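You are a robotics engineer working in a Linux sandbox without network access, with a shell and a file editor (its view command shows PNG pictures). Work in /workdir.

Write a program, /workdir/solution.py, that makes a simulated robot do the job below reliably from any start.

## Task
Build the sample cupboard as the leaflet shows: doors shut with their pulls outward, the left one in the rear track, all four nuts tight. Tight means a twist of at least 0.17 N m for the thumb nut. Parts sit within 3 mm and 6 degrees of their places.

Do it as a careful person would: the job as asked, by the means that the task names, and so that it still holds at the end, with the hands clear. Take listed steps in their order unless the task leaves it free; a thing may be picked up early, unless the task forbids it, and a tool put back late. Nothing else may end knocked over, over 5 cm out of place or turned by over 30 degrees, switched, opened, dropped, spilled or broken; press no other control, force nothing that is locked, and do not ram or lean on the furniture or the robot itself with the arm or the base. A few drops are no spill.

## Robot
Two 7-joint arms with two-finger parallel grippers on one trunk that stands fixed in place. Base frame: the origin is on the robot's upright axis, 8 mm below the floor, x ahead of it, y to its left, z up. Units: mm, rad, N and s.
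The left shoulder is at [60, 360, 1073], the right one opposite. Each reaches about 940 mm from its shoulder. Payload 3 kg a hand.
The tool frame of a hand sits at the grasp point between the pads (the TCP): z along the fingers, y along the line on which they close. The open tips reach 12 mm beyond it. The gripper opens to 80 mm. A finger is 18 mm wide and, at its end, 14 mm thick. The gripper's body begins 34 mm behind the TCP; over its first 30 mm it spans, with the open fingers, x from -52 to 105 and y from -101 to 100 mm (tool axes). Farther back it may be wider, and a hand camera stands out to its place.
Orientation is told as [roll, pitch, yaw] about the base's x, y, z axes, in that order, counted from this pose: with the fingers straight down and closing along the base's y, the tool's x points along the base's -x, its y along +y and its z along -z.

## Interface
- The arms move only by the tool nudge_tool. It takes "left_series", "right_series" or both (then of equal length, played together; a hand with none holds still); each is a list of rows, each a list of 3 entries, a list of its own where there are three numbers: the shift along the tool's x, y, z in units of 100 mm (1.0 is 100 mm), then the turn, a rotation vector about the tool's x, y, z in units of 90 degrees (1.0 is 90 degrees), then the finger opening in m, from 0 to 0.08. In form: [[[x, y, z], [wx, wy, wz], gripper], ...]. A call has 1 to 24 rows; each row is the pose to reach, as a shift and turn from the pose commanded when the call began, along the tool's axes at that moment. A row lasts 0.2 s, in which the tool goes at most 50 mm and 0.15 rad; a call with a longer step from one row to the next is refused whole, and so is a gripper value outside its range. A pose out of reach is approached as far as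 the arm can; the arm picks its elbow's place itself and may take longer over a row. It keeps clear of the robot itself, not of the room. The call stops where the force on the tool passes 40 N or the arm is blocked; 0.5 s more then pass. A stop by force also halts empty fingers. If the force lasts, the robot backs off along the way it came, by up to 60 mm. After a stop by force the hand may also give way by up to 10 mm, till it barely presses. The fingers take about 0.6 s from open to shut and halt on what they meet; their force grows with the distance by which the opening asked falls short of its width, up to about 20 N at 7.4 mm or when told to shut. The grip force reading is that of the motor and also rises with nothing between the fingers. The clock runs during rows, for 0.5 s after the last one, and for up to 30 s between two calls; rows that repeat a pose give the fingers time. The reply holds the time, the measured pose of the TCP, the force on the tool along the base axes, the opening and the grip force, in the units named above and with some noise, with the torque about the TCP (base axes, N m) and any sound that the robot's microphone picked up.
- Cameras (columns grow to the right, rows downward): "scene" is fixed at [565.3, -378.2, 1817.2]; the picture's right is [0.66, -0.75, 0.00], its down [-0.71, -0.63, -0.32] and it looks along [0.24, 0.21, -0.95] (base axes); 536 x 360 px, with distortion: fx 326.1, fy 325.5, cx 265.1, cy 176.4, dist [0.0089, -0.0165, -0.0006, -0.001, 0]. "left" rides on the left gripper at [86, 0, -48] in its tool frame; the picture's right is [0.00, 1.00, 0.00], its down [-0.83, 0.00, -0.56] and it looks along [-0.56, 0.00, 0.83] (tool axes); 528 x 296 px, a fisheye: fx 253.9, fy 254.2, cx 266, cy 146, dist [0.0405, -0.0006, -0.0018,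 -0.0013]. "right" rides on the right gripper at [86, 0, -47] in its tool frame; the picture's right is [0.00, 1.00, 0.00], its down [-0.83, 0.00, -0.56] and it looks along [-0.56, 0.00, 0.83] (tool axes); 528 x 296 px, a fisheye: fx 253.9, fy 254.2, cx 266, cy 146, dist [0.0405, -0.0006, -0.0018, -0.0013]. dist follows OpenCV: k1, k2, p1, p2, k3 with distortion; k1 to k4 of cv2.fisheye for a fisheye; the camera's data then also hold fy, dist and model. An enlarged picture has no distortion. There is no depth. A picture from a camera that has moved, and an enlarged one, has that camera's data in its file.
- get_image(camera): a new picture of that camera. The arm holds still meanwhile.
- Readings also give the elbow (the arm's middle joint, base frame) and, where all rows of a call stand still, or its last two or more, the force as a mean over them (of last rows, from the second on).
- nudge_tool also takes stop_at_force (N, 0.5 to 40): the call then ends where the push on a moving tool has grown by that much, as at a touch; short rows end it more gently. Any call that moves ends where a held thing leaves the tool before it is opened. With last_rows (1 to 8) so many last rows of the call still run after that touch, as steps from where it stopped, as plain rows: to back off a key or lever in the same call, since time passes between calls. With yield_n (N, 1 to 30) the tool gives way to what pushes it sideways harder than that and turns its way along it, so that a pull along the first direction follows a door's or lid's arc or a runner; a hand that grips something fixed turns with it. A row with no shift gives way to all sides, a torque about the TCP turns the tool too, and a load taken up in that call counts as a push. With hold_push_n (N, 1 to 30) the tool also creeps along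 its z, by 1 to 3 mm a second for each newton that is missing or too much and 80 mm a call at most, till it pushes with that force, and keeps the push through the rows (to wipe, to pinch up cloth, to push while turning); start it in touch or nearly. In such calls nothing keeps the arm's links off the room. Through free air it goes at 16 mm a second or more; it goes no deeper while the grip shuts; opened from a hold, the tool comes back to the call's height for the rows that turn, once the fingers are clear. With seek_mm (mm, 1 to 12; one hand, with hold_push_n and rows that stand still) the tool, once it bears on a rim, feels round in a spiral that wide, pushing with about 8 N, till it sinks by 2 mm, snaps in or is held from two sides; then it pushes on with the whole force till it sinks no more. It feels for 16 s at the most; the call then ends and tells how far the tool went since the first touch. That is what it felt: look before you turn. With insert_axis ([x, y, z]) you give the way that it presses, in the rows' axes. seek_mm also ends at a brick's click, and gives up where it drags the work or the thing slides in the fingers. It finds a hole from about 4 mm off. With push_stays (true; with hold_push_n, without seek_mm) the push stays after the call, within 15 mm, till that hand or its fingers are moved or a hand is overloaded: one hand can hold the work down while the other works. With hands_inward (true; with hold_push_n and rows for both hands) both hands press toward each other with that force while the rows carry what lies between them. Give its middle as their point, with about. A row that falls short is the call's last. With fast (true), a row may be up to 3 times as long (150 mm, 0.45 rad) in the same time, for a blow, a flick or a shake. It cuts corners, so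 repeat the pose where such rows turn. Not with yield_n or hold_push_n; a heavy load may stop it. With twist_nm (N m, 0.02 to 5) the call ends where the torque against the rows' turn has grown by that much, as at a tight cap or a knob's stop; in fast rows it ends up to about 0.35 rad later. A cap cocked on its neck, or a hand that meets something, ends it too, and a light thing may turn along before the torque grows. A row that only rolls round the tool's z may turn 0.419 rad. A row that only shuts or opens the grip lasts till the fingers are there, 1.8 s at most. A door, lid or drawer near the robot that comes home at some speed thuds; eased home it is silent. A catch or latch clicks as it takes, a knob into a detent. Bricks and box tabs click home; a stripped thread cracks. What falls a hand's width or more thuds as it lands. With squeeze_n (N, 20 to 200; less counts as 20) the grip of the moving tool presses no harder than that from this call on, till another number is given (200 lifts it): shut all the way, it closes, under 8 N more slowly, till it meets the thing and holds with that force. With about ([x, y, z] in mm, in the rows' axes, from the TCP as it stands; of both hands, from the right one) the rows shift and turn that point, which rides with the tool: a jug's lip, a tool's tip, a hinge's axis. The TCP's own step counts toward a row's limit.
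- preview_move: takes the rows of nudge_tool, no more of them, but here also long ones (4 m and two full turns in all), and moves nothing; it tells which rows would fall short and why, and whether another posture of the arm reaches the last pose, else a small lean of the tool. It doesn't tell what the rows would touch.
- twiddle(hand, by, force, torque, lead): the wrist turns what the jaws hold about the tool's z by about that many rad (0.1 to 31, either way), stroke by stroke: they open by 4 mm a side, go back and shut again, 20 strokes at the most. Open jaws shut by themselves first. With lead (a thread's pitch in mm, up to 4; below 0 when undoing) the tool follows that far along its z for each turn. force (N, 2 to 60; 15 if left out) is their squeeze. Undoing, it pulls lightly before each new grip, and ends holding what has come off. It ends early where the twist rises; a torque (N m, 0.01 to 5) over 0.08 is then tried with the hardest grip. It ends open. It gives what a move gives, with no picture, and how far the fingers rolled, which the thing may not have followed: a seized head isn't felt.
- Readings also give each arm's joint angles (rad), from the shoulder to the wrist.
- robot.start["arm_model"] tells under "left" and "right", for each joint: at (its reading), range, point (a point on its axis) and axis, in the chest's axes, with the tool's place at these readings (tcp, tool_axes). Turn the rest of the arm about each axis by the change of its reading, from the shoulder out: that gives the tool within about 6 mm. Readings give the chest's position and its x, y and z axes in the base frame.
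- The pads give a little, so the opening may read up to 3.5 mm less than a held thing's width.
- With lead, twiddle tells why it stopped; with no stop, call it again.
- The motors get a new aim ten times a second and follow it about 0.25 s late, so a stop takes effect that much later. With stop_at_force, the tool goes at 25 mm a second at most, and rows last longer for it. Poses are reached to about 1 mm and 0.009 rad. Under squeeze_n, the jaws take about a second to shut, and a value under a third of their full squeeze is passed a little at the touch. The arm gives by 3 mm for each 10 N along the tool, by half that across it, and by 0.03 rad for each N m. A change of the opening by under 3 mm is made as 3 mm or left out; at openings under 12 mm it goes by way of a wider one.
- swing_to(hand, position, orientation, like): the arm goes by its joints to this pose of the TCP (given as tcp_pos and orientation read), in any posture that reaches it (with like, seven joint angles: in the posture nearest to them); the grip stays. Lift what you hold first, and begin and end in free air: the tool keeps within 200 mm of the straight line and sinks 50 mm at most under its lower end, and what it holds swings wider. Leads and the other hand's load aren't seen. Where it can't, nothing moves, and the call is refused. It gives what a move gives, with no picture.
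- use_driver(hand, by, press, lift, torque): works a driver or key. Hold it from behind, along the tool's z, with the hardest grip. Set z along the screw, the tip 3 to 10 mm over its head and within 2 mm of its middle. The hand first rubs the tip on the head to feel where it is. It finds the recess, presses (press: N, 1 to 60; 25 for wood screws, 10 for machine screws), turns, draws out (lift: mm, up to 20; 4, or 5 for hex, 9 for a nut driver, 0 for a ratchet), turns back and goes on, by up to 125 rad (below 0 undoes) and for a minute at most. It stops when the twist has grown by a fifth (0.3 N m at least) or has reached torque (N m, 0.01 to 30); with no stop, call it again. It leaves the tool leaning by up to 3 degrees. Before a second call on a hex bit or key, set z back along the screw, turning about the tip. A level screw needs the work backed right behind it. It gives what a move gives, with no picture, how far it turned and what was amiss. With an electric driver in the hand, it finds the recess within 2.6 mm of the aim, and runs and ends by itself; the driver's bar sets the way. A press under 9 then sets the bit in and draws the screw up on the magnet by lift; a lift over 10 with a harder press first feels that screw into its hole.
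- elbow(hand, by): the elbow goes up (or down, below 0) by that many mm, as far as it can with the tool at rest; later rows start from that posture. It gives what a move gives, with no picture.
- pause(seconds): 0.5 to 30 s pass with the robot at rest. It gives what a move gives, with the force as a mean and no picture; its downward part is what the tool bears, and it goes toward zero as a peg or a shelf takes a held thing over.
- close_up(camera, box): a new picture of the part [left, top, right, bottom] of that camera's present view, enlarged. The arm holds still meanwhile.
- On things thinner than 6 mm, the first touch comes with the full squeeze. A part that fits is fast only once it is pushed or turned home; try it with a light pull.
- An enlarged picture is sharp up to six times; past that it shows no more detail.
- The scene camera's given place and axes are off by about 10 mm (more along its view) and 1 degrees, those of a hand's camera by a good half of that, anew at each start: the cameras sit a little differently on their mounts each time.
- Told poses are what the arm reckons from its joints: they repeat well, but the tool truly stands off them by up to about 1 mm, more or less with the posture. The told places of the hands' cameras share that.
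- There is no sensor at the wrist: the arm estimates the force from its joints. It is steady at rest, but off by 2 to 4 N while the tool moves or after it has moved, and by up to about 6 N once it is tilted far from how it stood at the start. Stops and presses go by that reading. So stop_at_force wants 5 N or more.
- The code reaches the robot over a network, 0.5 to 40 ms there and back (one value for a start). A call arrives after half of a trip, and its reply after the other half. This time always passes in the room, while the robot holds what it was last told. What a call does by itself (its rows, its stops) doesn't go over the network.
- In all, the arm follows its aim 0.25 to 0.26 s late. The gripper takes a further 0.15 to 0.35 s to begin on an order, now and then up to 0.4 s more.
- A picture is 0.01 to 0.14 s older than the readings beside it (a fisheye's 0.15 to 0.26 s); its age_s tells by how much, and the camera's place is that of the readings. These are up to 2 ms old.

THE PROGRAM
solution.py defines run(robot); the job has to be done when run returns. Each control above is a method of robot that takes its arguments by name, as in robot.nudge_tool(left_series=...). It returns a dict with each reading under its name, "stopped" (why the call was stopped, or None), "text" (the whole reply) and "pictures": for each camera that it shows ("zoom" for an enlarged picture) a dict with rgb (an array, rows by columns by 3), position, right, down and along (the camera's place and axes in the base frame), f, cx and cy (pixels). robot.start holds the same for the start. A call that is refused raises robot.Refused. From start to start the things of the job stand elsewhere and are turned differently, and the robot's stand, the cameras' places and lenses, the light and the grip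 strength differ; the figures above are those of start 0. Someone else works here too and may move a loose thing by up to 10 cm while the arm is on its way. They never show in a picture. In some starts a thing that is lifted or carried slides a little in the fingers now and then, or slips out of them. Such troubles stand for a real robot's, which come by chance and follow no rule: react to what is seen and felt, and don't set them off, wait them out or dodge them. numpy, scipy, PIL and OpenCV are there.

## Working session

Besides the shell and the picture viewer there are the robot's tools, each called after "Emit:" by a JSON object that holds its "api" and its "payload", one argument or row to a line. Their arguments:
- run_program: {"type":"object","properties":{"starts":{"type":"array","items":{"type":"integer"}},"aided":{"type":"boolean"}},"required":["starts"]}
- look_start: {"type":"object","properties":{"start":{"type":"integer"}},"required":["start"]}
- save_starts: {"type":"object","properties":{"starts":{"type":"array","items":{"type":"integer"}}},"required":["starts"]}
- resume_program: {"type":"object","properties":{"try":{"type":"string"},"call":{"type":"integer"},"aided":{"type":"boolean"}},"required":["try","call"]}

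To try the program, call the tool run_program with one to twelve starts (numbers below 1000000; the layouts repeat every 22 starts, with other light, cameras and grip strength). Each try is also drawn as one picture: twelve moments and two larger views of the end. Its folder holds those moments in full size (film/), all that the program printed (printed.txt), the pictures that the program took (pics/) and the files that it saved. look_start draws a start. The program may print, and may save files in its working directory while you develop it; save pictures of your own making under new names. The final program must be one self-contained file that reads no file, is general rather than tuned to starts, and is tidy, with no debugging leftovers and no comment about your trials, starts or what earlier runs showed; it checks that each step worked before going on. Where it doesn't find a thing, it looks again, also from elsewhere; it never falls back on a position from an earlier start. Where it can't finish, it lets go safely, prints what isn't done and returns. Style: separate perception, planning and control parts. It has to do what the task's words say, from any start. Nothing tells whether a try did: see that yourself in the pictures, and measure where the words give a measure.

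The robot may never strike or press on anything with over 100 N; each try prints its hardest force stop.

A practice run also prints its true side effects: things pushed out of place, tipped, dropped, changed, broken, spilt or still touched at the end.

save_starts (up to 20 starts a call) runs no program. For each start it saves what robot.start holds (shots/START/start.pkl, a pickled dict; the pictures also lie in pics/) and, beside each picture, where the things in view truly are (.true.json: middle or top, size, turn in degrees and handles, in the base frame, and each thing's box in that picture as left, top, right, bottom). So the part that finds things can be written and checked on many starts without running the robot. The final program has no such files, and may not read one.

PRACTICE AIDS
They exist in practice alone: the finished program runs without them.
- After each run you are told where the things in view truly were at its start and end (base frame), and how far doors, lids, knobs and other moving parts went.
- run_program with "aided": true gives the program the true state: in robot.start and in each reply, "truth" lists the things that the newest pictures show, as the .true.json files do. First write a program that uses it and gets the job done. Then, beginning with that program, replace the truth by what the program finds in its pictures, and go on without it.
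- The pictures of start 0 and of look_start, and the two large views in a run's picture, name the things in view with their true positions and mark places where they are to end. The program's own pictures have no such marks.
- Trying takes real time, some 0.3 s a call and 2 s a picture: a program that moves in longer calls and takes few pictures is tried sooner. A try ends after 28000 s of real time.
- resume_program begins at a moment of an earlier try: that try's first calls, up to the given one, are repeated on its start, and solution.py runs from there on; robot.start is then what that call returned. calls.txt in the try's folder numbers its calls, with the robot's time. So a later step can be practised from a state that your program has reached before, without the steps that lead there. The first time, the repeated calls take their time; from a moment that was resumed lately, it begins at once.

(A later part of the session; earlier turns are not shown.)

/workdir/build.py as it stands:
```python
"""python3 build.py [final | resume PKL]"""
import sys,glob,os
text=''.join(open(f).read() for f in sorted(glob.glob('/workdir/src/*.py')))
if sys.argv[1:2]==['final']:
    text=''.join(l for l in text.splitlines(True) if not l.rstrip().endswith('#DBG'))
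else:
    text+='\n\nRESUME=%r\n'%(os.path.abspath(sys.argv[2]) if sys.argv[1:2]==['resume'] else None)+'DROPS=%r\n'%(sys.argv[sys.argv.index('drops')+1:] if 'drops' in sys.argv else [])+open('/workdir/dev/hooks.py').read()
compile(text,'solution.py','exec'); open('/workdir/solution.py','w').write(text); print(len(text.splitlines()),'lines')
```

```bash
cd /workdir && cat src/54_survey.py src/50_control.py; cat dev/hooks.py; cat dev/offsets.py
```

```text
# ======================================================================
# Looking round
# ======================================================================

USUAL_TABLE = 745.0
OVERLOOKS = ((340, 120, 130), (440, 160, 110), (280, 80, 170))      # ahead of, inside and above the shoulder
# Where the base is seen from to calibrate a camera: bearing, distance, height and the hand's turn.
CALIBRATION_STANDS = ((0.0, 200, 330, (0, 0, 0)), (0.3, 130, 270, (0, 0, 0.5)), (0.0, 230, 260, (0, -0.45, 0)),
                      (-0.5, 150, 280, (0, 0, -0.4)), (-0.7, 110, 330, (0.4, 0, 0)), (-1.5, 120, 300, (0, 0, 0)),
                      (-0.3, 260, 300, (0, -0.2, 0.4)), (0.3, 280, 340, (0, -0.2, -0.3)))
# How each hand searches for a part: from how many sides, whether where it has been seen into already, and how far out.
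SEARCHES = ((2, True, 200), (1, False, 200), (2, False, 390))


def overlook(arm, table):
    """Views of the table before a hand, tile by tile, and a last one of what stands behind."""
    x, y = arm.tool[:2, 3]
    tiles = [(around(x + ahead, 340), around(y + arm.sign * aside, 330), (table, table + 60))
             for ahead in (100, 420) for aside in (-220, 80, 380)]
    behind = (600, 1200), span(800), (table, table + 150)
    return arm.look(*[list(itertools.product(*tile)) for tile in [*tiles, behind]])


def first_look(link):
    """Looks over the table, from elsewhere too, till the base is seen: the scene and each hand's views."""
    for spot in OVERLOOKS:
        for arm in sorted(link.arms, key=lambda arm: arm.sign * arm.tool[1, 3]):
            goal = arm.before_shoulder(*spot)
            above = raised(arm.aim, max(0.0, goal[2, 3] - arm.aim[2, 3] - 80))
            arm.travel(between(arm.aim, above, 22, 0.07) + between(above, goal, 22, 0.07))
        looks = [overlook(arm, USUAL_TABLE) for arm in link.arms]
        for views in looks:
            base = find_base(views[:-1], USUAL_TABLE)
            if base:
                return Scene(base), looks
    raise Trouble("the cupboard's base is nowhere to be seen")


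class Scout:
    """Takes the cameras where they are needed and keeps the scene up to date."""

    def __init__(self, mover):
        self.mover, self.link, self.scene = mover, mover.link, mover.scene

    def calibrate(self, arm):
        """Finds how the hand's camera sits on its mount, from views of the base and of the fingers."""
        base, offset = self.scene.base, arm.camera.offset
        self.mover.park(self.link.other(arm))
        ahead = np.arctan2(*(base.middle - arm.shoulder)[1::-1])
        views = []
        for bearing, reach, height, turn in CALIBRATION_STANDS:
            tool = (at(*base.pose[:3, 3], yaw=ahead + arm.sign * bearing)
                    @ pose((-reach, 0, height), np.array(turn) * (arm.sign, 1, arm.sign)) @ FINGERS_DOWN)
            if len(views) < 6 and self.mover.try_to_go(arm, tool):
                views += arm.look(base.corners)
        finger_view, = arm.look(apply(arm.tool, list(itertools.product((-9, 12), span(arm.gap + 52), (-8, 22)))))
        finger_view.arms = []
        marks = Body(finger_marks(round(arm.gap)), arm.tool)
        for _ in range(3):
            score = reconcile([(base, views), (marks, [finger_view])],
                              {base: (8, 8, 8, 0.002, 0.002, 0.05), offset: (8, 8, 8, 0.015, 0.015, 0.015)})
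            dbg("calibrated", arm.side, len(views), round(score, 2), ps(base.pose), step_between(at(), offset.pose) * K6)  #DBG
            if score > SEEN:
                base.pose = upright(base.pose)
                return base.pose[2, 3]
        raise Trouble(f"the {arm.side} camera could not be calibrated")

    def survey(self, looks):
        """Calibrates the cameras and finds the kit, beginning with the views that showed the base."""
        self.scene.table = np.mean([self.calibrate(arm) for arm in self.link.arms])
        for spot in [*OVERLOOKS[1:], OVERLOOKS[0], None]:
            if take_stock(self.scene, [view for views in looks for view in views[:-1]], [views[-1] for views in looks]):
                for arm in self.link.arms:
                    arm.wall = self.scene.corner
                return
            looks = spot and self.look_round(spot)
        raise Trouble("not all parts of the kit are to be seen")

    def look_round(self, spot):
        looks = []
        for arm in self.link.arms:
            self.mover.park(arm)
        for arm in self.link.arms:
            self.mover.try_to_go(arm, arm.before_shoulder(*spot))
            looks.append(overlook(arm, self.scene.table))
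        return looks

    def visit(self, space, probes, count, stands=STANDS):
        """Takes a hand to so many stations that show the probes from different sides; yields at each."""
        arm, been = space.arm, []
        stations = plan_stations(space, probes, self.scene.things + self.link.other(arm).bodies()[:6], stands)
        while stations and len(been) < count:
            station = max(stations, key=lambda s: s.worth_beside(been or stations) if count > 1 else s.worth)
            stations.remove(station)
            arm.opening = WIDE_OPEN
            if self.mover.try_to_go(arm, station.tool):
                dbg("  station", arm.side, round(np.degrees(station.bearing)), round(1e3 * station.worth, 1), len(stations))  #DBG
                been.append(station)
                yield

    def check_facing(self, arm, top):
        """Looks under the top's long edges, from low down, to see on which side its rails are."""
        self.mover.park(self.link.other(arm))
        underneath = apply(top.pose, list(itertools.product((-123, 123), (-58, -60, -62, 62, 60, 58), [-9.5])))
        evidence = 0.0
        for _ in self.visit(self.mover.space(arm), [underneath[:6], underneath[6:]], 3, STANDS[:0:-1]):
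            views = arm.look(top.corners)
            self.measure(top, views)
            evidence += facing_evidence(top, views, self.scene.things)
            dbg("  facing", round(evidence, 1), apply(inverse(top.pose), arm.camera.pose(arm.tool)[:3, 3]))  #DBG
            keep("facing", views=views, part=top, scene=self.scene)  #DBG
            if abs(evidence) > 4:
                break
        if evidence < 0:
            top.pose = top.pose @ HALF_TURN

    def measure(self, part, views):
        """Measures a resting part where it was last seen."""
        others, lean = without(self.scene.things, part), 0.04 if part.shape in PANELS else 0.006
        if part.shape is NUT:
            fit = fit_nut(footing(part.pose), views, others)
        else:
            sigma = (3, 3, 3, 0.03, 0.03, 0.05) if tilt_of(part.pose) > 0.15 else (3, 3, 0.7, lean, 0.006, 0.03)
            fit = locate(part, views, sigma, others)
        dbg("  measured", part.shape.name, round(fit.score, 2), step_between(part.pose, fit.pose) * K6)  #DBG
        keep("measure", views=views, part=part, scene=self.scene)  #DBG
        if fit.score < (NUT_SEEN if part.shape is NUT else SEEN):
            raise Missing(part)
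        turn = distance(part.pose, fit.pose)[1]
        self.scene.note(part, fit.pose)
        if turn > 0.3:
            raise Trouble(f"the {part.shape.name} lies another way than supposed")

    def check_places(self, arm, parts):
        """Looks whether some parts still lie where they did."""
        self.mover.park(self.link.other(arm))
        for _ in self.visit(self.mover.space(arm), [probes_on(*parts)], 1, STANDS[::-1]):
            for part in parts:
                if arm.camera.would_see(arm.tool, part.corners + UP, without(self.scene.things, part)).all():
                    self.measure(part, arm.look(part.corners))

    def searching_looks(self, part):
        """Views round a part's last place, then of what those left out, then of the whole table."""
        spots = self.scene.spots_round(part.middle, SEARCHES[-1][-1])
        apart, unseen = np.linalg.norm((spots - part.middle)[:, :2], axis=1), np.ones(len(spots), bool)
        tiles = np.round((spots - part.middle) / 170) @ (1, 10, 100) * (part.shape is NUT)
        arms = sorted(self.link.arms, key=lambda arm: np.linalg.norm(arm.shoulder - part.middle))
        for (count, afresh, reach), arm in itertools.product(SEARCHES, arms):
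            wanted = (apart < reach) & (unseen | afresh)
            self.mover.park(self.link.other(arm))
            for _ in self.visit(self.mover.space(arm), [spots[wanted]], count) if wanted.any() else ():
                shown = wanted & arm.camera.would_see(arm.tool, spots, self.scene.things)
                regions = (spots[wanted & (tiles == tile)] for tile in np.unique(tiles[shown]))
                yield arm.look(*[np.vstack([region, region + part.shape.height * UP]) for region in regions])
                unseen &= ~shown
        for spot in OVERLOOKS:
            yield [view for views in self.look_round(spot) for view in views[:-1]]

    def search(self, part):
        earlier = []
        for views in self.searching_looks(part):
            if views and find_again(self.scene, part, views, earlier[-5:]):
                return
            earlier += views
        raise Trouble(f"the {part.shape.name} is nowhere to be seen")

    def sight(self, worker, seat, tools):
        """The other hand measures the held part against the cupboard, clear of the worker at these poses."""
        watcher, part, scene = self.link.other(worker), worker.part, self.scene
        rods = apply(scene.base.pose, [(x + 4 * s, y + 4 * s, ROD_TIP - down)
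                                       for x, y in ROD_PLACES for s in SIGNS for down in (0, 8, 16)])
        apart = np.linalg.norm((rods - part.middle)[:, :2], axis=1)
        rods = rods[apart < apart.min() + 40]
        space = self.mover.space(watcher, [None, *tools], ARM_GAP + 15)
        views, offsets = [], []
        for _ in self.visit(space, [probes_on(part), probes_on(scene.base), rods], 2):
            offsets.append(Offset(watcher.camera.offset.pose))
            views += watcher.look(scene.base.corners, np.vstack([part.corners, part.corners - 50 * UP]),
                                  offset=offsets[-1])
        len(offsets) < 2 and dbg("SHORT", "stations")  #DBG
        tool = worker.exact_tool()
        keep("sight", views=views, part=part, scene=scene, tool=tool, seat=seat, offsets=offsets)  #DBG
        measure_held(scene, part, tool, [scene.fitted[post] for post in seat.posts], views, offsets)
        dbg("  held", step_between(worker.hold, inverse(tool) @ part.pose) * K6)  #DBG
        worker.hold = inverse(tool) @ part.pose
        dbg("  facing", part.shape in TELLTALES and round(facing_evidence(part, views, scene.things)))  #DBG
        if part.shape in TELLTALES and facing_evidence(part, views, scene.things) < -5:
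            worker.hold, worker.origin = worker.hold @ HALF_TURN, worker.origin @ HALF_TURN
            raise Trouble(f"the {part.shape.name} is the wrong way round")

    def inspecting_looks(self, worker, part):
        """Views of a fitted part from where the hands are, then from two better places."""
        yield [view for arm in self.link.arms for view in arm.look(part.corners)]
        self.mover.park(self.link.other(worker))
        visits = self.visit(self.mover.space(worker), [probes_on(part), probes_on(self.scene.base)], 2)
        yield [view for _ in visits for view in worker.look(part.corners, self.scene.base.corners)]

    def inspect(self, worker, part, play=0.0):
        """Where a fitted part is seen, if at all; it gets a second look if it doesn't seem to be in its place."""
        for views in self.inspecting_looks(worker, part):
            keep("inspect", views=views, part=part, scene=self.scene)  #DBG
            found = measure_fitted(self.scene, part, views)
            if is_in_place(part, found, play):
                break
        return found


# ======================================================================
# Control
# ======================================================================

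ROW_LENGTH, ROW_ANGLE, ROLL_ANGLE, ROWS_A_CALL = 45.0, 0.142, 0.4, 20
WIDE_OPEN = 80.0
SURROUNDINGS = 55.0 * np.vstack([np.eye(3), -np.eye(3)])    # a view shows at least so much round its target


class Camera:
    """A hand's fisheye camera."""

    def __init__(self, picture, tool):
        self.mount = inverse(tool) @ camera_pose(picture)
        self.offset = Offset(np.eye(4))
        self.focal = picture["f"]
        self.centre = np.array([picture["cx"], picture["cy"]])
        self.distortion = np.r_[np.array(picture["dist"])[3::-1], 1.0]
        self.size = np.array(np.shape(picture["rgb"])[1::-1])

    def pose(self, tool):
        return tool @ self.mount @ self.offset.pose

    def pixels(self, tool, points):
        local = apply(inverse(self.pose(tool)), points)
        angle = np.minimum(1.4, np.arctan2(np.linalg.norm(local[:, :2], axis=1), local[:, 2]))
        radius = self.focal * angle * np.polyval(self.distortion, angle ** 2)
        return self.centre + radius[:, None] * unit(local[:, :2])

    def would_see(self, tool, points, bodies):
        """Which points would be in the picture, with none of the bodies before them."""
        pixels = self.pixels(tool, points)
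        seen = ((pixels > 4) & (pixels < self.size - 4)).all(1)
        return unhidden(points, seen, self.pose(tool)[:3, 3], [*hand_bodies(tool, WIDE_OPEN)[:2], *bodies], -0.3)


class Link:
    """The robot's two arms; every reply updates the readings of both."""

    def __init__(self, robot):
        self.robot = robot
        self.arms = [Arm(self, side, robot.start) for side in SIDES]

    def other(self, arm):
        return without(self.arms, arm)[0]

    def call(self, control, **arguments):
        try:
            reply = getattr(self.robot, control)(**arguments)
        except self.robot.Refused as refusal:
            raise Trouble(f"the robot refused {control}: {refusal}") from refusal
        for arm in self.arms:
            arm.read(reply)
        return reply


class Arm:
    """One arm: its readings, the pose last commanded, its camera and what it holds."""

    def __init__(self, link, side, start):
        self.link, self.side = link, side
        self.sign = 1 if side == "left" else -1
        self.part = self.hold = self.origin = None
        self.read(start)
        self.aim, self.opening = self.tool, min(self.gap, WIDE_OPEN)
        self.at_rest = True
        self.errand = []        # the tool's poses at both ends of the transfer under way
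        self.awkward = []       # the same for transfers that didn't work out; plans shun their like
        model = start["arm_model"][side]
        chest = pose(start["chest position"], Rotation.from_matrix(np.transpose(start["chest axes"])).as_rotvec())
        self.chain = Chain(model, chest, self.tool)
        self.shoulder = self.chain.points[0]
        self.wall = at(y=abs(self.shoulder[1]) + ELBOW_SIZE + 20)      # supposed to be close by till it is seen
        sense = np.sign(np.dot(model["axis"][-1], model["tool_axes"][2]))
< truncated lines 282-291 >
...d, up)) @ FINGERS_DOWN

    def read(self, reply):
        if f"{self.side}_tcp_pos" in reply:
            turn = Rotation.from_euler("xyz", reply[f"{self.side}_orientation"]).as_rotvec()
            self.stands_at(pose(reply[f"{self.side}_tcp_pos"], turn) @ FINGERS_DOWN)
            self.force = np.array(reply[f"{self.side}_contact_force"])  #DBG
            self.moment = np.array(reply[f"{self.side}_moment"])  #DBG
            self.joints = np.array(reply[f"{self.side}_joint angles"])
            self.gap = max(0.0, reply[f"{self.side}_finger_gap"])

    def stands_at(self, tool):
        self.tool = tool
        if self.part:
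            self.part.pose = tool @ self.hold

    @property
    def load(self):
        """What the hand holds, in the tool's frame."""
        return Body(self.part.shape, self.hold) if self.part else None

    def bodies(self, tool=None):
        """The arm and its load, as they stand or as they would with the tool elsewhere."""
        tool = self.tool if tool is None else tool
        return Posture(self, tool).bodies(self.gap) + ([Body(self.part.shape, tool @ self.hold)] if self.part else [])

    def _series(self, frames):
        steps = [step_between(self.aim, frame) for frame in frames]
        rows = [[(step[:3] / 100).tolist(), (step[3:] / (np.pi / 2)).tolist(), self.opening / 1000] for step in steps]
        return {f"{self.side}_series": rows}

    def _drive(self, control, goal, **arguments):
        """Makes a call that moves the tool; tells whether it got to the goal."""
        reply = self.link.call(control, **arguments)
        arrived = not reply["stopped"] and not any("out of reach" in key for key in reply)
        self.aim, self.at_rest = goal if arrived else self.tool, False
        self.check_hold()
        return arrived

    def check_hold(self):
        """Notices a part that has left the fingers; it is supposed back where it came from, or under the hand."""
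        if self.part and self.gap < HANDLING[self.part.shape].thickness / 2:
            part, self.part = self.part, None
            dbg("SLIP", ps(part.pose), ps(self.origin))  #DBG
            way = (part.pose - self.origin)[:2, 3]
            part.pose = at(*way) @ self.origin if np.linalg.norm(way) > 10 else self.origin
            raise Slipped(part, "slipped out of the fingers")

    def follow(self, frames, **limits):
        """Leads the tool through the poses, one a row; tells whether it got to the end."""
        batches = [frames[first:first + ROWS_A_CALL] for first in range(0, len(frames), ROWS_A_CALL)]
        return all(self._drive("nudge_tool", batch[-1], **self._series(batch), **limits) for batch in batches)

    def move(self, goal, row=ROW_LENGTH, **limits):
        return self.follow(between(self.aim, goal, row, ROW_ANGLE), **limits)

    def travel(self, frames):
        """Follows a route of close poses, fast but gently at both ends; tells whether the arm could reach them all."""
        rows = [self.aim]
        for k, (frame, following) in enumerate(zip(frames, frames[1:])):
            length, angle = distance(rows[-1], following)
            if length > ROW_LENGTH or angle > ROW_ANGLE or k in (0, len(frames) - 2):
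                rows.append(frame)
        rows = rows[1:] + frames[-1:]
        while rows:
            batch = rows[:self.set_elbow(rows[:ROWS_A_CALL])]
            if not batch or any("fall short" in key for key in self.link.call("preview_move", **self._series(batch))):
                dbg("SHORT", self.side, len(batch), len(rows))  #DBG
                return False
            way = [self.aim, *batch]
            if not self.follow(batch):
                self.back_off(way)
                raise Trouble(f"the {self.side} arm was stopped on its way")
            rows = rows[len(batch):]
        self.set_elbow([self.aim])
        return True

    def back_off(self, way):
        """Goes back by two poses along a way on which the arm was stopped."""
        reached = np.argmin([np.dot(distance(self.tool, frame), (1, WRIST_TO_TCP)) for frame in way])
        for frame in way[max(0, reached - 2):max(1, reached)][::-1]:
            self.move(frame, 15)

    def set_elbow(self, rows):
        """Swivels the elbow, if that helps it to keep to its plan along the rows; tells how many it can then do."""
        course = ElbowCourse(self, rows)
        for joints in course.best_swivel():
            turn = Rotation.from_matrix((self.aim @ FINGERS_DOWN)[:3, :3]).as_euler("xyz")
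            if not self._drive("swing_to", self.aim, hand=self.side, position=self.aim[:3, 3].tolist(),
                               orientation=turn.tolist(), like=joints.tolist()):
                raise Trouble(f"the {self.side} elbow was stopped")
        course.from_posture(self.joints)[1] < len(rows) and dbg("  swivel", self.side, course.from_posture(self.joints)[1], len(rows))  #DBG
        return course.from_posture(self.joints)[1]

    def wind_back(self, start, opening):
        """Opens the fingers and rolls the hand back to the start of a stroke."""
        self.set_fingers(opening)
        angle = yaw_of(inverse(start) @ self.aim)
        rolls = [start @ at(yaw=yaw) for yaw in np.linspace(angle, 0, int(abs(angle) / ROLL_ANGLE) + 2)]
        if not (self.move(rolls[0]) and self.follow(rolls[1:])):
            raise Trouble(f"the {self.side} hand can't turn back")

    def set_fingers(self, opening):
        """Opens or shuts the fingers and waits till they have stopped."""
        self.opening = opening
        self.follow([self.aim] * 3)
        for _ in range(4):
            before = self.gap
            if abs(self.gap - opening) < 3:
                return
            self.follow([self.aim])
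            if abs(self.gap - before) < 0.5:
                return

    def rest(self):
        if not self.at_rest:
            self.link.call("pause", seconds=0.7)
            for arm in self.link.arms:
                arm.at_rest = True

    def _close_up(self, box):
        for arm in self.link.arms:
            arm.rest()
        picture = self.link.call("close_up", camera=self.side, box=np.ravel(box).tolist())["pictures"]["zoom"]
        self.stands_at(camera_pose(picture) @ inverse(self.camera.mount))
        return picture

    def exact_tool(self):
        """The tool's pose as told with a picture, which is steadier than the readings."""
        self._close_up([self.camera.centre - 20, self.camera.centre + 20])
        self.check_hold()
        return self.tool

    def look(self, *targets, offset=None):
        """An enlarged view of each set of points that lies before the camera."""
        views = []
        for points in targets:
            pixels = self.camera.pixels(self.tool, np.vstack([points, np.mean(points, axis=0) + SURROUNDINGS]))
            box = np.clip([pixels.min(0) - 4, pixels.max(0) + 4], 0, self.camera.size)
            if (box[1] - box[0]).min() >= 8:
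                picture = self._close_up(box)
                arms = hand_bodies(self.tool, self.gap)[:2] + self.link.other(self).bodies()[:6]
                views.append(View(picture, offset or self.camera.offset, arms))
        return views


# dev only
import sys, os, time, pickle, traceback
sys.path.insert(0, '/workdir/dev'); sys.path.insert(0, '/workdir')
from log import Logged, load
from mont import mont
cv2.setNumThreads(1)
np.set_printoptions(precision=2, suppress=True, linewidth=200)
K6 = np.array([1, 1, 1, 1e3, 1e3, 1e3])
DEV = dict(robot=None, log=None, shots=0)
def ps(T): return '(%.1f %.1f %.1f|%.3f %.3f y%.2f)' % (*T[:3, 3], *(T[:2, 2]), np.degrees(yaw_of(T)))
def dbg(*a):
    r = DEV['robot']
    if r is None:
        if DEV.get('loud'): print(*a)
        return
    print('[%d %.0fs c%.0f]' % (r.n, r.clock, time.process_time()), *a, file=DEV['log'], flush=True)
def registry():
    g = globals(); reg = {}
    for k, v in list(g.items()):
        if isinstance(v, Shape) and k.isupper(): reg['shape:' + v.name] = v
    for step in STEPS:
        for seat in step: reg['seat:' + seat.name] = seat
    return reg
def _view_state(v):
    d = {k: x for k, x in v.__dict__.items() if k not in ('edges', 'edge_distances', 'image')}
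    return d
def _view_set(v, d):
    v.__dict__.update(d); v.image = cv2.GaussianBlur(np.float32(cv2.imread(d['file'])[:, :, ::-1]), (0, 0), 0.6)
_view_init = View.__init__
def _view_new(v, picture, *a, **k):
    _view_init(v, picture, *a, **k); v.file = picture.get('file')
View.__init__, View.__getstate__, View.__setstate__ = _view_new, _view_state, _view_set
def save(name, obj):
    ids = {id(v): k for k, v in registry().items()}; g = globals()
    class P(pickle.Pickler):
        def persistent_id(s, o):
            if isinstance(o, Logged): return 'robot'
            if isinstance(o, type) and g.get(o.__name__) is o and o.__module__ == Shape.__module__: return 'class:' + o.__name__
            return ids.get(id(o))
    with open(name, 'wb') as f: P(f).dump(obj)
def restore(name):
    reg = registry(); g = globals()
    class U(pickle.Unpickler):
        def persistent_load(s, k): return DEV['robot'] if k == 'robot' else g[k[6:]] if k.startswith('class:') else reg[k]
    with open(name, 'rb') as f: return U(f).load()
def keep(tag, **things):
    if DEV['robot'] is not None: save('%s_%04d.pkl' % (tag, DEV['robot'].n), things)
def draw(view, bodies, others=(), k=1):
    im = cv2.resize(np.clip(view.image, 0, 255).astype(np.uint8)[:, :, ::-1], None, fx=k, fy=k, interpolation=cv2.INTER_CUBIC).copy()
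    for b in bodies:
        o = Outline(b, view, [c for c in [*bodies, *others] if c is not b])
        if not len(o): continue
        o.find_edges(4); s = o.matches(np.zeros(len(o)), 0.9)[1]
        for p, q in zip(o.pixels, s):
            x, y = np.round((p + .5) * k - .5).astype(int); im[y:y + 2, x:x + 2] = (0, 255, 0) if q > 0.4 else (0, 0, 255)
    return im
NAMES = {'cupboard base': BASE, 'corner post': POST, 'back panel': BACK, 'side panel': SIDE, 'sliding door': DOOR, 'divider panel': DIVIDER, 'lipped shelf': SHELF, 'cupboard top': TOP, 'thumb nut': NUT}
def check(bodies, truth):
    return [int(min([np.linalg.norm(b.middle - t['centre']) for b in bodies if b.shape is NAMES[t['name']]], default=999) + .5) for t in truth if t['name'] in NAMES]
Job.cramped = False; Arm.awkward = []; Arm.errand = []
_run = run
def run(robot):
    DEV['robot'] = Logged(robot); DEV['log'] = open('dbg.txt', 'w')
    try:
        if RESUME: DEV['robot'].n = int(RESUME[-8:-4]); resume(restore(RESUME))
        else: _run(DEV['robot'])
    except Exception:
        dbg(traceback.format_exc()); print(traceback.format_exc()[-100:])
    dbg('end')
def extra(r): return {k: v for k, v in r.items() if k not in ('text', 'pictures', 'truth', 'stopped', 'clock') and not k.startswith(('left_', 'right_', 'chest'))}
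def resume(D):
    job = D['job']
    for arm in job.arms: arm.read(DEV['robot'].start)
    mend(job)
    if os.path.exists('/workdir/dev/special.py'): exec(open('/workdir/dev/special.py').read(), globals()); return special(job)
    job.build(); job.withdraw()
def blockers(arm, tool, gap, obstacles, margin, load=None):
    P = Posture(arm, tool)
    if P.spare < 0: return ['posture %.0f b%.2f r%.2f' % (P.stretch, P.bend, P.spare_roll)]
    return ['%s/%s %.0f' % (b.shape.name, o.shape.name, c) for b in P.bodies(gap) + ([Body(load.shape, tool @ load.pose)] if load else []) for o in obstacles for c in [clearance([b], [o])] if c < margin]
def why(arms, part, place, obstacles, square=False, n=6):
    others = without(obstacles, part); out = []; o = HANDLING[part.shape].opening
    for T in Site(arms, part.shape, others).all_transfers(square):
        for yaw in even_turns(part.shape.symmetry or 2):
            a, b = blockers(T.arm, part.pose @ T.grasp, o, others, 2), blockers(T.arm, place @ at(yaw=yaw) @ T.grasp, o, others, 1)
            out.append((-min([9] + [-50 if x.startswith('posture') else float(x.split()[-1]) for x in a + b]), '%s %.2f %s pick %s put %s' % (T.arm.side, T.cost, ps(T.grasp @ FINGERS_DOWN), a[:3], b[:3])))
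    print(len(out), 'options'); [print('  ', o[1]) for o in sorted(out)[:n]]
def where(e): return '>'.join(f.name for f in traceback.extract_tb(e.__traceback__)[1:])
def mend(job):
    if len(job.scene.room) < 3: job.scene.furnish(job.scene.corner)
    if not hasattr(job, 'entered'): job.entered = []
    if not hasattr(job, 'done'):
        job.done = list(job.scene.fitted); job.workplace = job.worker = None
    for a in job.arms:
        a.awkward = []
        if not hasattr(a, 'chain'):
            class R: start = pickle.load(open('/workdir/shots/0/start.pkl', 'rb'))
            b = Link(R).arms[SIDES.index(a.side)]; a.chain, a.roll_range, a.homes, a.wall = b.chain, b.roll_range, b.homes, job.scene.corner
            if not hasattr(a, 'joints'):
                a.joints = b.joints
                for f in between(b.tool, a.aim, 20, 0.07): a.joints = a.chain.reach(a.joints, f)[0]
def nut_truth(arm): return [(t['centre'][2], t['yaw']) for t in getattr(DEV['robot'], 'truth', None) or [] if t['name'] == 'thumb nut' and np.hypot(*(np.array(t['centre']) - arm.tool[:3, 3])[:2]) < 25]

if globals().get('DROPS'):
    _travel, _dropped, _rng, _persist = Arm.travel, [], np.random.default_rng(), Job.persist
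    def travel(arm, frames):
        p = arm.part
        if p and any(n in p.shape.name for n in DROPS) and p not in _dropped and len(frames) > 8:
            _dropped.append(p); _travel(arm, frames[:int(len(frames) * _rng.uniform(0.3, 1.0))])
            arm.opening = 60; arm.follow([arm.aim] * 3); arm.set_fingers(0)
        return _travel(arm, frames)
    def persist(job, seats):
        if not any(n in p.shape.name for n in DROPS for p in job.scene.loose): raise Trouble('test over')
        return _persist(job, seats)
    Arm.travel, Job.persist = travel, persist
exec(open('/workdir/dev/vis.py').read())
import collections
R=collections.defaultdict(list)
for r in sorted(sum((glob.glob('runs/'+a) for a in sys.argv[1:]),[])):
    L=load(r); acc=collections.defaultdict(list)
    for _,_,rep in L[-420:]:
        T=isinstance(rep,dict) and rep.get('truth')
        b=[t for t in T or [] if t['name']=='cupboard base']
        if not b: continue
        B=inverse(at(*b[0]['centre'],np.radians(b[0]['yaw'])))
        for t in T:
            if t['name'] in NAMES and t['name'] not in ('cupboard base','thumb nut'):
                p=apply(B,t['centre']); seat=min((s for st in STEPS for s in st if s.shape is NAMES[t['name']]),key=lambda s:np.hypot(*(apply(s.pose,s.shape.middle)-p)[:2]))
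                acc[seat.name].append((p-apply(seat.pose,seat.shape.middle))[:2])
    for k,v in acc.items():
        if np.hypot(*v[-1])<10: R[k].append(v[-1])
for k,v in R.items(): v=np.array(v); print(k,len(v),'mean',v.mean(0),'sd',v.std(0),'max %.1f'%np.hypot(*v.T).max())
print([(k,i,np.round(x,1)) for k,v in R.items() for i,x in enumerate(v) if np.hypot(*x)>2.3])
```

```bash
cd /workdir && python3 build.py resume runs/044_start242/job_1105.pkl && cat dev/vis.py && cat dev/log.py && cat src/10_shapes.py | sed -n 100,252p
```

```text
3133 lines
import os
os.environ['OMP_NUM_THREADS']=os.environ['OPENBLAS_NUM_THREADS']='1'
import glob
RESUME=None
for f in sorted(glob.glob('/workdir/src/*.py'))+['/workdir/dev/hooks.py']: exec(compile(open(f).read(),f,'exec'))
"""dev only: record every call, and load a record again"""
import pickle, glob, cv2, time, copy, os, numpy as np
class Logged:
    def __init__(s, robot):
        s._r=robot; s.Refused=robot.Refused; s.start=robot.start; s._f=open('log.pkl','wb'); s.n=0; s.clock=0; s.truth=None
        os.makedirs('v',exist_ok=True); s._put('start',{},robot.start)
    def _put(s,name,kw,r):
        if isinstance(r,dict):
            r=dict(r); r['pictures']={c:{k:v for k,v in p.items() if k!='rgb'} for c,p in r.get('pictures',{}).items()}
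        pickle.dump((name,kw,r),s._f); s._f.flush()
    def __getattr__(s,name):
        if name.startswith('_'): raise AttributeError(name)
        f=getattr(s._r,name)
        def g(**kw):
            s.n+=1
            try: r=f(**kw)
            except s.Refused as e:
                s._put(name,kw,str(e)); raise
            s.clock=r.get('clock',s.clock)
            for c,p in r.get('pictures',{}).items():
                p['file']=os.path.abspath('v/%04d_%s.png'%(s.n,c)); cv2.imwrite(p['file'],np.asarray(p['rgb'],np.uint8)[:,:,::-1])
            if r.get('truth'): s.truth=r['truth']
            s._put(name,kw,r); return r
        return g
def load(d):
    out=[]
    with open(d+'/log.pkl','rb') as f:
        while True:
            try: out.append(pickle.load(f))
            except Exception: break
    return out
            for angle in (towards - half, towards + half):
                u, v = x + radius * np.cos(angle), y + radius * np.sin(angle)
                pieces.append(self._line((u, v, low), (u, v, high)))
        return self._joined(pieces)

    def hides(self, points, eye, margin):
        """Which points the shape, grown by margin, hides from eye."""
        ray = eye - points
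        ray[np.abs(ray) < 1e-9] = 1e-9

        def crossing(low, high, origin, way):
            a, b = (low - margin - origin) / way, (high + margin - origin) / way
            return np.maximum(np.minimum(a, b).max(-1), 0), np.minimum(np.maximum(a, b).min(-1), 1)

        hidden = np.zeros(len(points), bool)
        near = np.flatnonzero(np.less(*crossing(self.low, self.high, points, ray)))
        if not len(near):
            return hidden
        points, ray = points[near], ray[near]
        hit = np.less(*crossing(self.blocks[:, 0], self.blocks[:, 1], points[:, None], ray[:, None])).any(1)
        for x, y, radius, low, high in self.rods:
            enter, leave = crossing(low, high, points[:, 2:], ray[:, 2:])
            offset, square = points[:, :2] - (x, y), (ray[:, :2] ** 2).sum(1)
            closest = np.clip(-(offset * ray[:, :2]).sum(1) / square, enter, leave)
            gap = np.linalg.norm(offset + closest[:, None] * ray[:, :2], axis=1)
            hit |= (enter < leave) & (gap < radius + margin)
        hidden[near] = hit
        return hidden


@dataclass(eq=False)
class Body:
    """A shape at a pose."""
    shape: Shape
    pose: np.ndarray

    @property
    def middle(self):
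        return apply(self.pose, self.shape.middle)

    @property
    def corners(self):
        return apply(self.pose, self.shape.corners)

    def spans(self, point):
        """Whether the point lies over or under this body."""
        point = apply(inverse(self.pose), point)
        return bool(((point > self.shape.low) & (point < self.shape.high))[:2].all())

    def carries(self, part):
        """Whether the part stands on this body."""
        foot = apply(inverse(self.pose), part.pose[:3, 3]) - 4 * UP
        return bool(((foot > self.shape.low) & (foot < self.shape.high)).all()) and tilt_of(part.pose) < 0.2


def fluted_panel(name, width, height, flutes, blocks=(), rings=(), symmetry=2):
    """A twin-wall panel; the mouths of its flutes show in its upper and lower edge."""
    pitch = (width - 1.25) / flutes
    lines = []
    for k, z in itertools.product(range(flutes), (0, height)):
        left, right = around((k - (flutes - 1) / 2) * pitch, pitch - 1.25)
        mouth = [(left, -2.75, z), (right, -2.75, z), (right, 2.75, z), (left, 2.75, z)]
        lines += list(zip(mouth, mouth[1:] + mouth[:1]))
    return Shape(name, [block(width, 8, (0, height)), *blocks], rings=rings, lines=lines, symmetry=symmetry)


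FLOOR = 15.0            # the base plate's upper face above the table
ROD_TIP = 169.0
ROD_PLACES = [(x, y) for y in (55.0, -55.0) for x in (-135.0, 135.0)]
POST_HEIGHT = 130.0
ROOF = FLOOR + POST_HEIGHT + 10     # the top's upper face
SIGNS = (-1, 1)

# The cupboard's front is towards -y; its left side, seen from there, towards -x.
BASE = Shape(
    "base",
    [block(299.7, 139.7, (3.7, FLOOR))]
    + [block(around(x, 9.7), around(y, 9.7), (FLOOR, FLOOR + 14)) for x, y in ROD_PLACES]
    + [block(241.8, around(y, 1.95), (FLOOR, FLOOR + 20)) for y in (-66.6, -55, -43.4)]
    + [block(around(6 * s, 1.95), (-43, 40.5), (FLOOR, FLOOR + 15)) for s in SIGNS]
    + [block(13.95, (40.5, 42.4), (FLOOR, FLOOR + 15))],
    rods=[(x, y, 2.95, FLOOR + 14, ROD_TIP - 1.5) for x, y in ROD_PLACES],
    rings=[((x, y, ROD_TIP - 0.3), 2.0, 2) for x, y in ROD_PLACES], symmetry=1)
POST = Shape(
    "corner post",
    [block((4.7 * a, 12.8 * a), (4.7 * b, 12.8 * b), (0, POST_HEIGHT)) for a in SIGNS for b in SIGNS]
    + [block((5.5 * s, 8 * s), 16, (0, POST_HEIGHT)) for s in SIGNS]
    + [block(16, (5.5 * s, 8 * s), (0, POST_HEIGHT)) for s in SIGNS], symmetry=4)
BACK = fluted_panel("back panel", 252.4, 129.4, 15)
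SIDE = fluted_panel("side panel", 92.4, 129.4, 5, [block(59.8, (-16, -4), (61.3, 68.3))], symmetry=1)
DIVIDER = fluted_panel("divider", 78, 68, 5)
DOOR = fluted_panel("door", 128, 126, 8, symmetry=1,
                    rings=[((-42, 4.1 * s, 63), r, 1) for s in SIGNS for r in (8.4, 11.5)])
PANELS = (BACK, SIDE, DIVIDER, DOOR)
SHELF = Shape("shelf", [block(258, 80, (0, 8))] + [block(199.6, (34.2 * s, 38.9 * s), (8, 24)) for s in SIGNS])
TOP = Shape(
    "top",
    [block(299.7, 139.7, (0, 10)), block(110, 13.2, (32.8, 45.8))]
    + [block(around(46 * s, 11.4), 11.4, (10, 32.8)) for s in SIGNS]
    + [block(236, around(y, 2), (-8, 0)) for y in (-68.4, -41.6)],
    rings=[((x, y, 10), 4.05, 2) for x, y in ROD_PLACES], symmetry=1)
NUT = Shape("thumb nut", rods=[(0, 0, 11.75, 4.8, 15.3), (0, 0, 8, 0, 16)], symmetry=0, roughness=0.4,
            rings=[((0, 0, z), r, 2) for z, r in ((15.3, 11.75), (16, 3.1), (4.8, 11.75), (0, 7.8), (0, 3.1))])
RACK_SLOTS = (-93, -31, 31, 93)
RACK_FLOOR = 9.0
RACK = Shape("rack", [block(250, 216, (0, 8))]
             + [block(250, around(y + 9.8 * s, 9.8), (8, 30)) for y in RACK_SLOTS for s in SIGNS])
PEGS = (-90, -30, 30, 90)
STAND = Shape("stand", [block(240, 47.6, (0, 12))] + [block(around(x, 7.5), 7.5, (12, 37)) for x in PEGS])
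BEARER = Shape("bearer", [block(240, 24, (0, 5))] + [block(around(100 * s, 20), 112, (0, 14)) for s in SIGNS])
LEAFLET = Shape("leaflet", [block(424, (0, 2), (0, 303))])

# The edges that tell a part's front from its back.
TELLTALES = {
    BASE: Shape("tracks", BASE.blocks[5:8]),
    SIDE: Shape("ledge", SIDE.blocks[1:]),
    DOOR: Shape("pull", [block(1, 1, (62, 63))], rings=DOOR.rings),
    TOP: Shape("rail", TOP.blocks[4:5]),
}
HALF_TURN = at(yaw=np.pi)


def flips_of(shape):
    """The ways up in which a shape is the same: posts and panels may be turned over."""
    over = pose((0, 0, shape.height), (np.pi, 0, 0) if shape is DOOR else (0, np.pi, 0))
    return [at(), over] if shape in (POST, *PANELS) else [at()]


# A nut rests upright, on its side or upside down; its footing is the point under the knob's middle.
NUT_RESTS = [at(z=level) @ pose(turn=(0, k * np.pi / 2, 0)) @ at(z=-10) for k, level in enumerate((10, 11.75, 6))]


def rest_of(frame):
    """The way of resting into which a nut settles from that pose."""
    return NUT_RESTS[round(tilt_of(frame) / (np.pi / 2))]


def footing(frame):
    return frame @ inverse(rest_of(frame))


def is_fallen(part):
    return part.shape is NUT and rest_of(part.pose) is not NUT_RESTS[0]


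# How the kit comes: each group's first member carries the others.
RACKED = [Body(RACK, at())] + [Body(shape, at(x, RACK_SLOTS[slot], RACK_FLOOR)) for shape, x, slot in (
    (DIVIDER, 30, 0), (BACK, 0, 3), (SIDE, 80, 1), (SIDE, 80, 2), (DOOR, -62, 1), (DOOR, -62, 2))]
STANDING = [Body(STAND, at())] + [Body(POST, at(x, 0, 12)) for x in PEGS]
LEANING_LEAFLET = Body(LEAFLET, pose((0, 0, 2), (-np.pi / 6, 0, 0)))
KIT = [RACKED, STANDING, [Body(SHELF, at())], [Body(TOP, at(z=14))]]
```

Emit:
{"api": "resume_program", "payload": {
  "try": "044_start242",
  "call": 1105
}}

```text
start 242: the program ran to its end; ended at 2090 s after 297 calls; force stops 0; side effects: none; picture: runs/045_start242/film.png
truly, at the start (base frame, mm): cupboard base middle [741.0, -80.0, 832.0], turned 90.0 degrees; corner post middle [648.0, -310.0, 825.0], turned -84.0 degrees; corner post middle [708.0, -303.0, 825.0], turned -84.0 degrees; corner post middle [767.0, -297.0, 825.0], turned -84.0 degrees; corner post middle [827.0, -290.0, 825.0], turned -84.0 degrees; back panel middle [886.0, 240.0, 821.0], turned -94.0 degrees; side panel middle [751.0, 169.0, 821.0], turned -94.0 degrees; sliding door middle [766.0, 310.0, 820.0], turned -94.0 degrees; side panel middle [813.0, 165.0, 821.0], turned -94.0 degrees; sliding door middle [828.0, 306.0, 820.0], turned -94.0 degrees; divider panel middle [698.0, 223.0, 791.0], turned -94.0 degrees; lipped shelf middle [905.0, -84.0, 760.0], turned -96.0 degrees; cupboard top middle [792.0, -472.0, 781.0], turned 179.0 degrees; thumb nut middle [612.0, 65.0, 756.0], turned 121.0 degrees; thumb nut middle [632.0, -10.0, 756.0], turned -81.0 degrees; thumb nut middle [606.0, -98.0, 756.0], turned -122.0 degrees
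truly, at the end (base frame, mm): cupboard base middle [629.0, -58.0, 832.0], turned 86.0 degrees; corner post middle [583.0, 81.0, 829.0], turned -5.0 degrees; corner post middle [674.0, -197.0, 829.0], turned -93.0 degrees; corner post middle [693.0, 73.0, 829.0], turned 87.0 degrees; corner post middle [564.0, -189.0, 829.0], turned -4.0 degrees; back panel middle [574.0, -54.0, 828.0], turned -94.0 degrees; side panel middle [619.0, -187.0, 828.0], turned 176.0 degrees; sliding door middle [694.0, -4.0, 829.0], turned -94.0 degrees; side panel middle [637.0, 71.0, 828.0], turned -4.0 degrees; sliding door middle [674.0, -119.0, 829.0], turned 86.0 degrees; divider panel middle [629.0, -58.0, 798.0], turned -4.0 degrees; lipped shelf middle [627.0, -60.0, 844.0], turned -94.0 degrees; cupboard top middle [629.0, -58.0, 913.0], turned 86.0 degrees; thumb nut middle [583.0, 81.0, 912.0], turned -90.0 degrees; thumb nut middle [693.0, 73.0, 912.0], turned -115.0 degrees; thumb nut middle [675.0, -196.0, 912.0], turned -145.0 degrees
```

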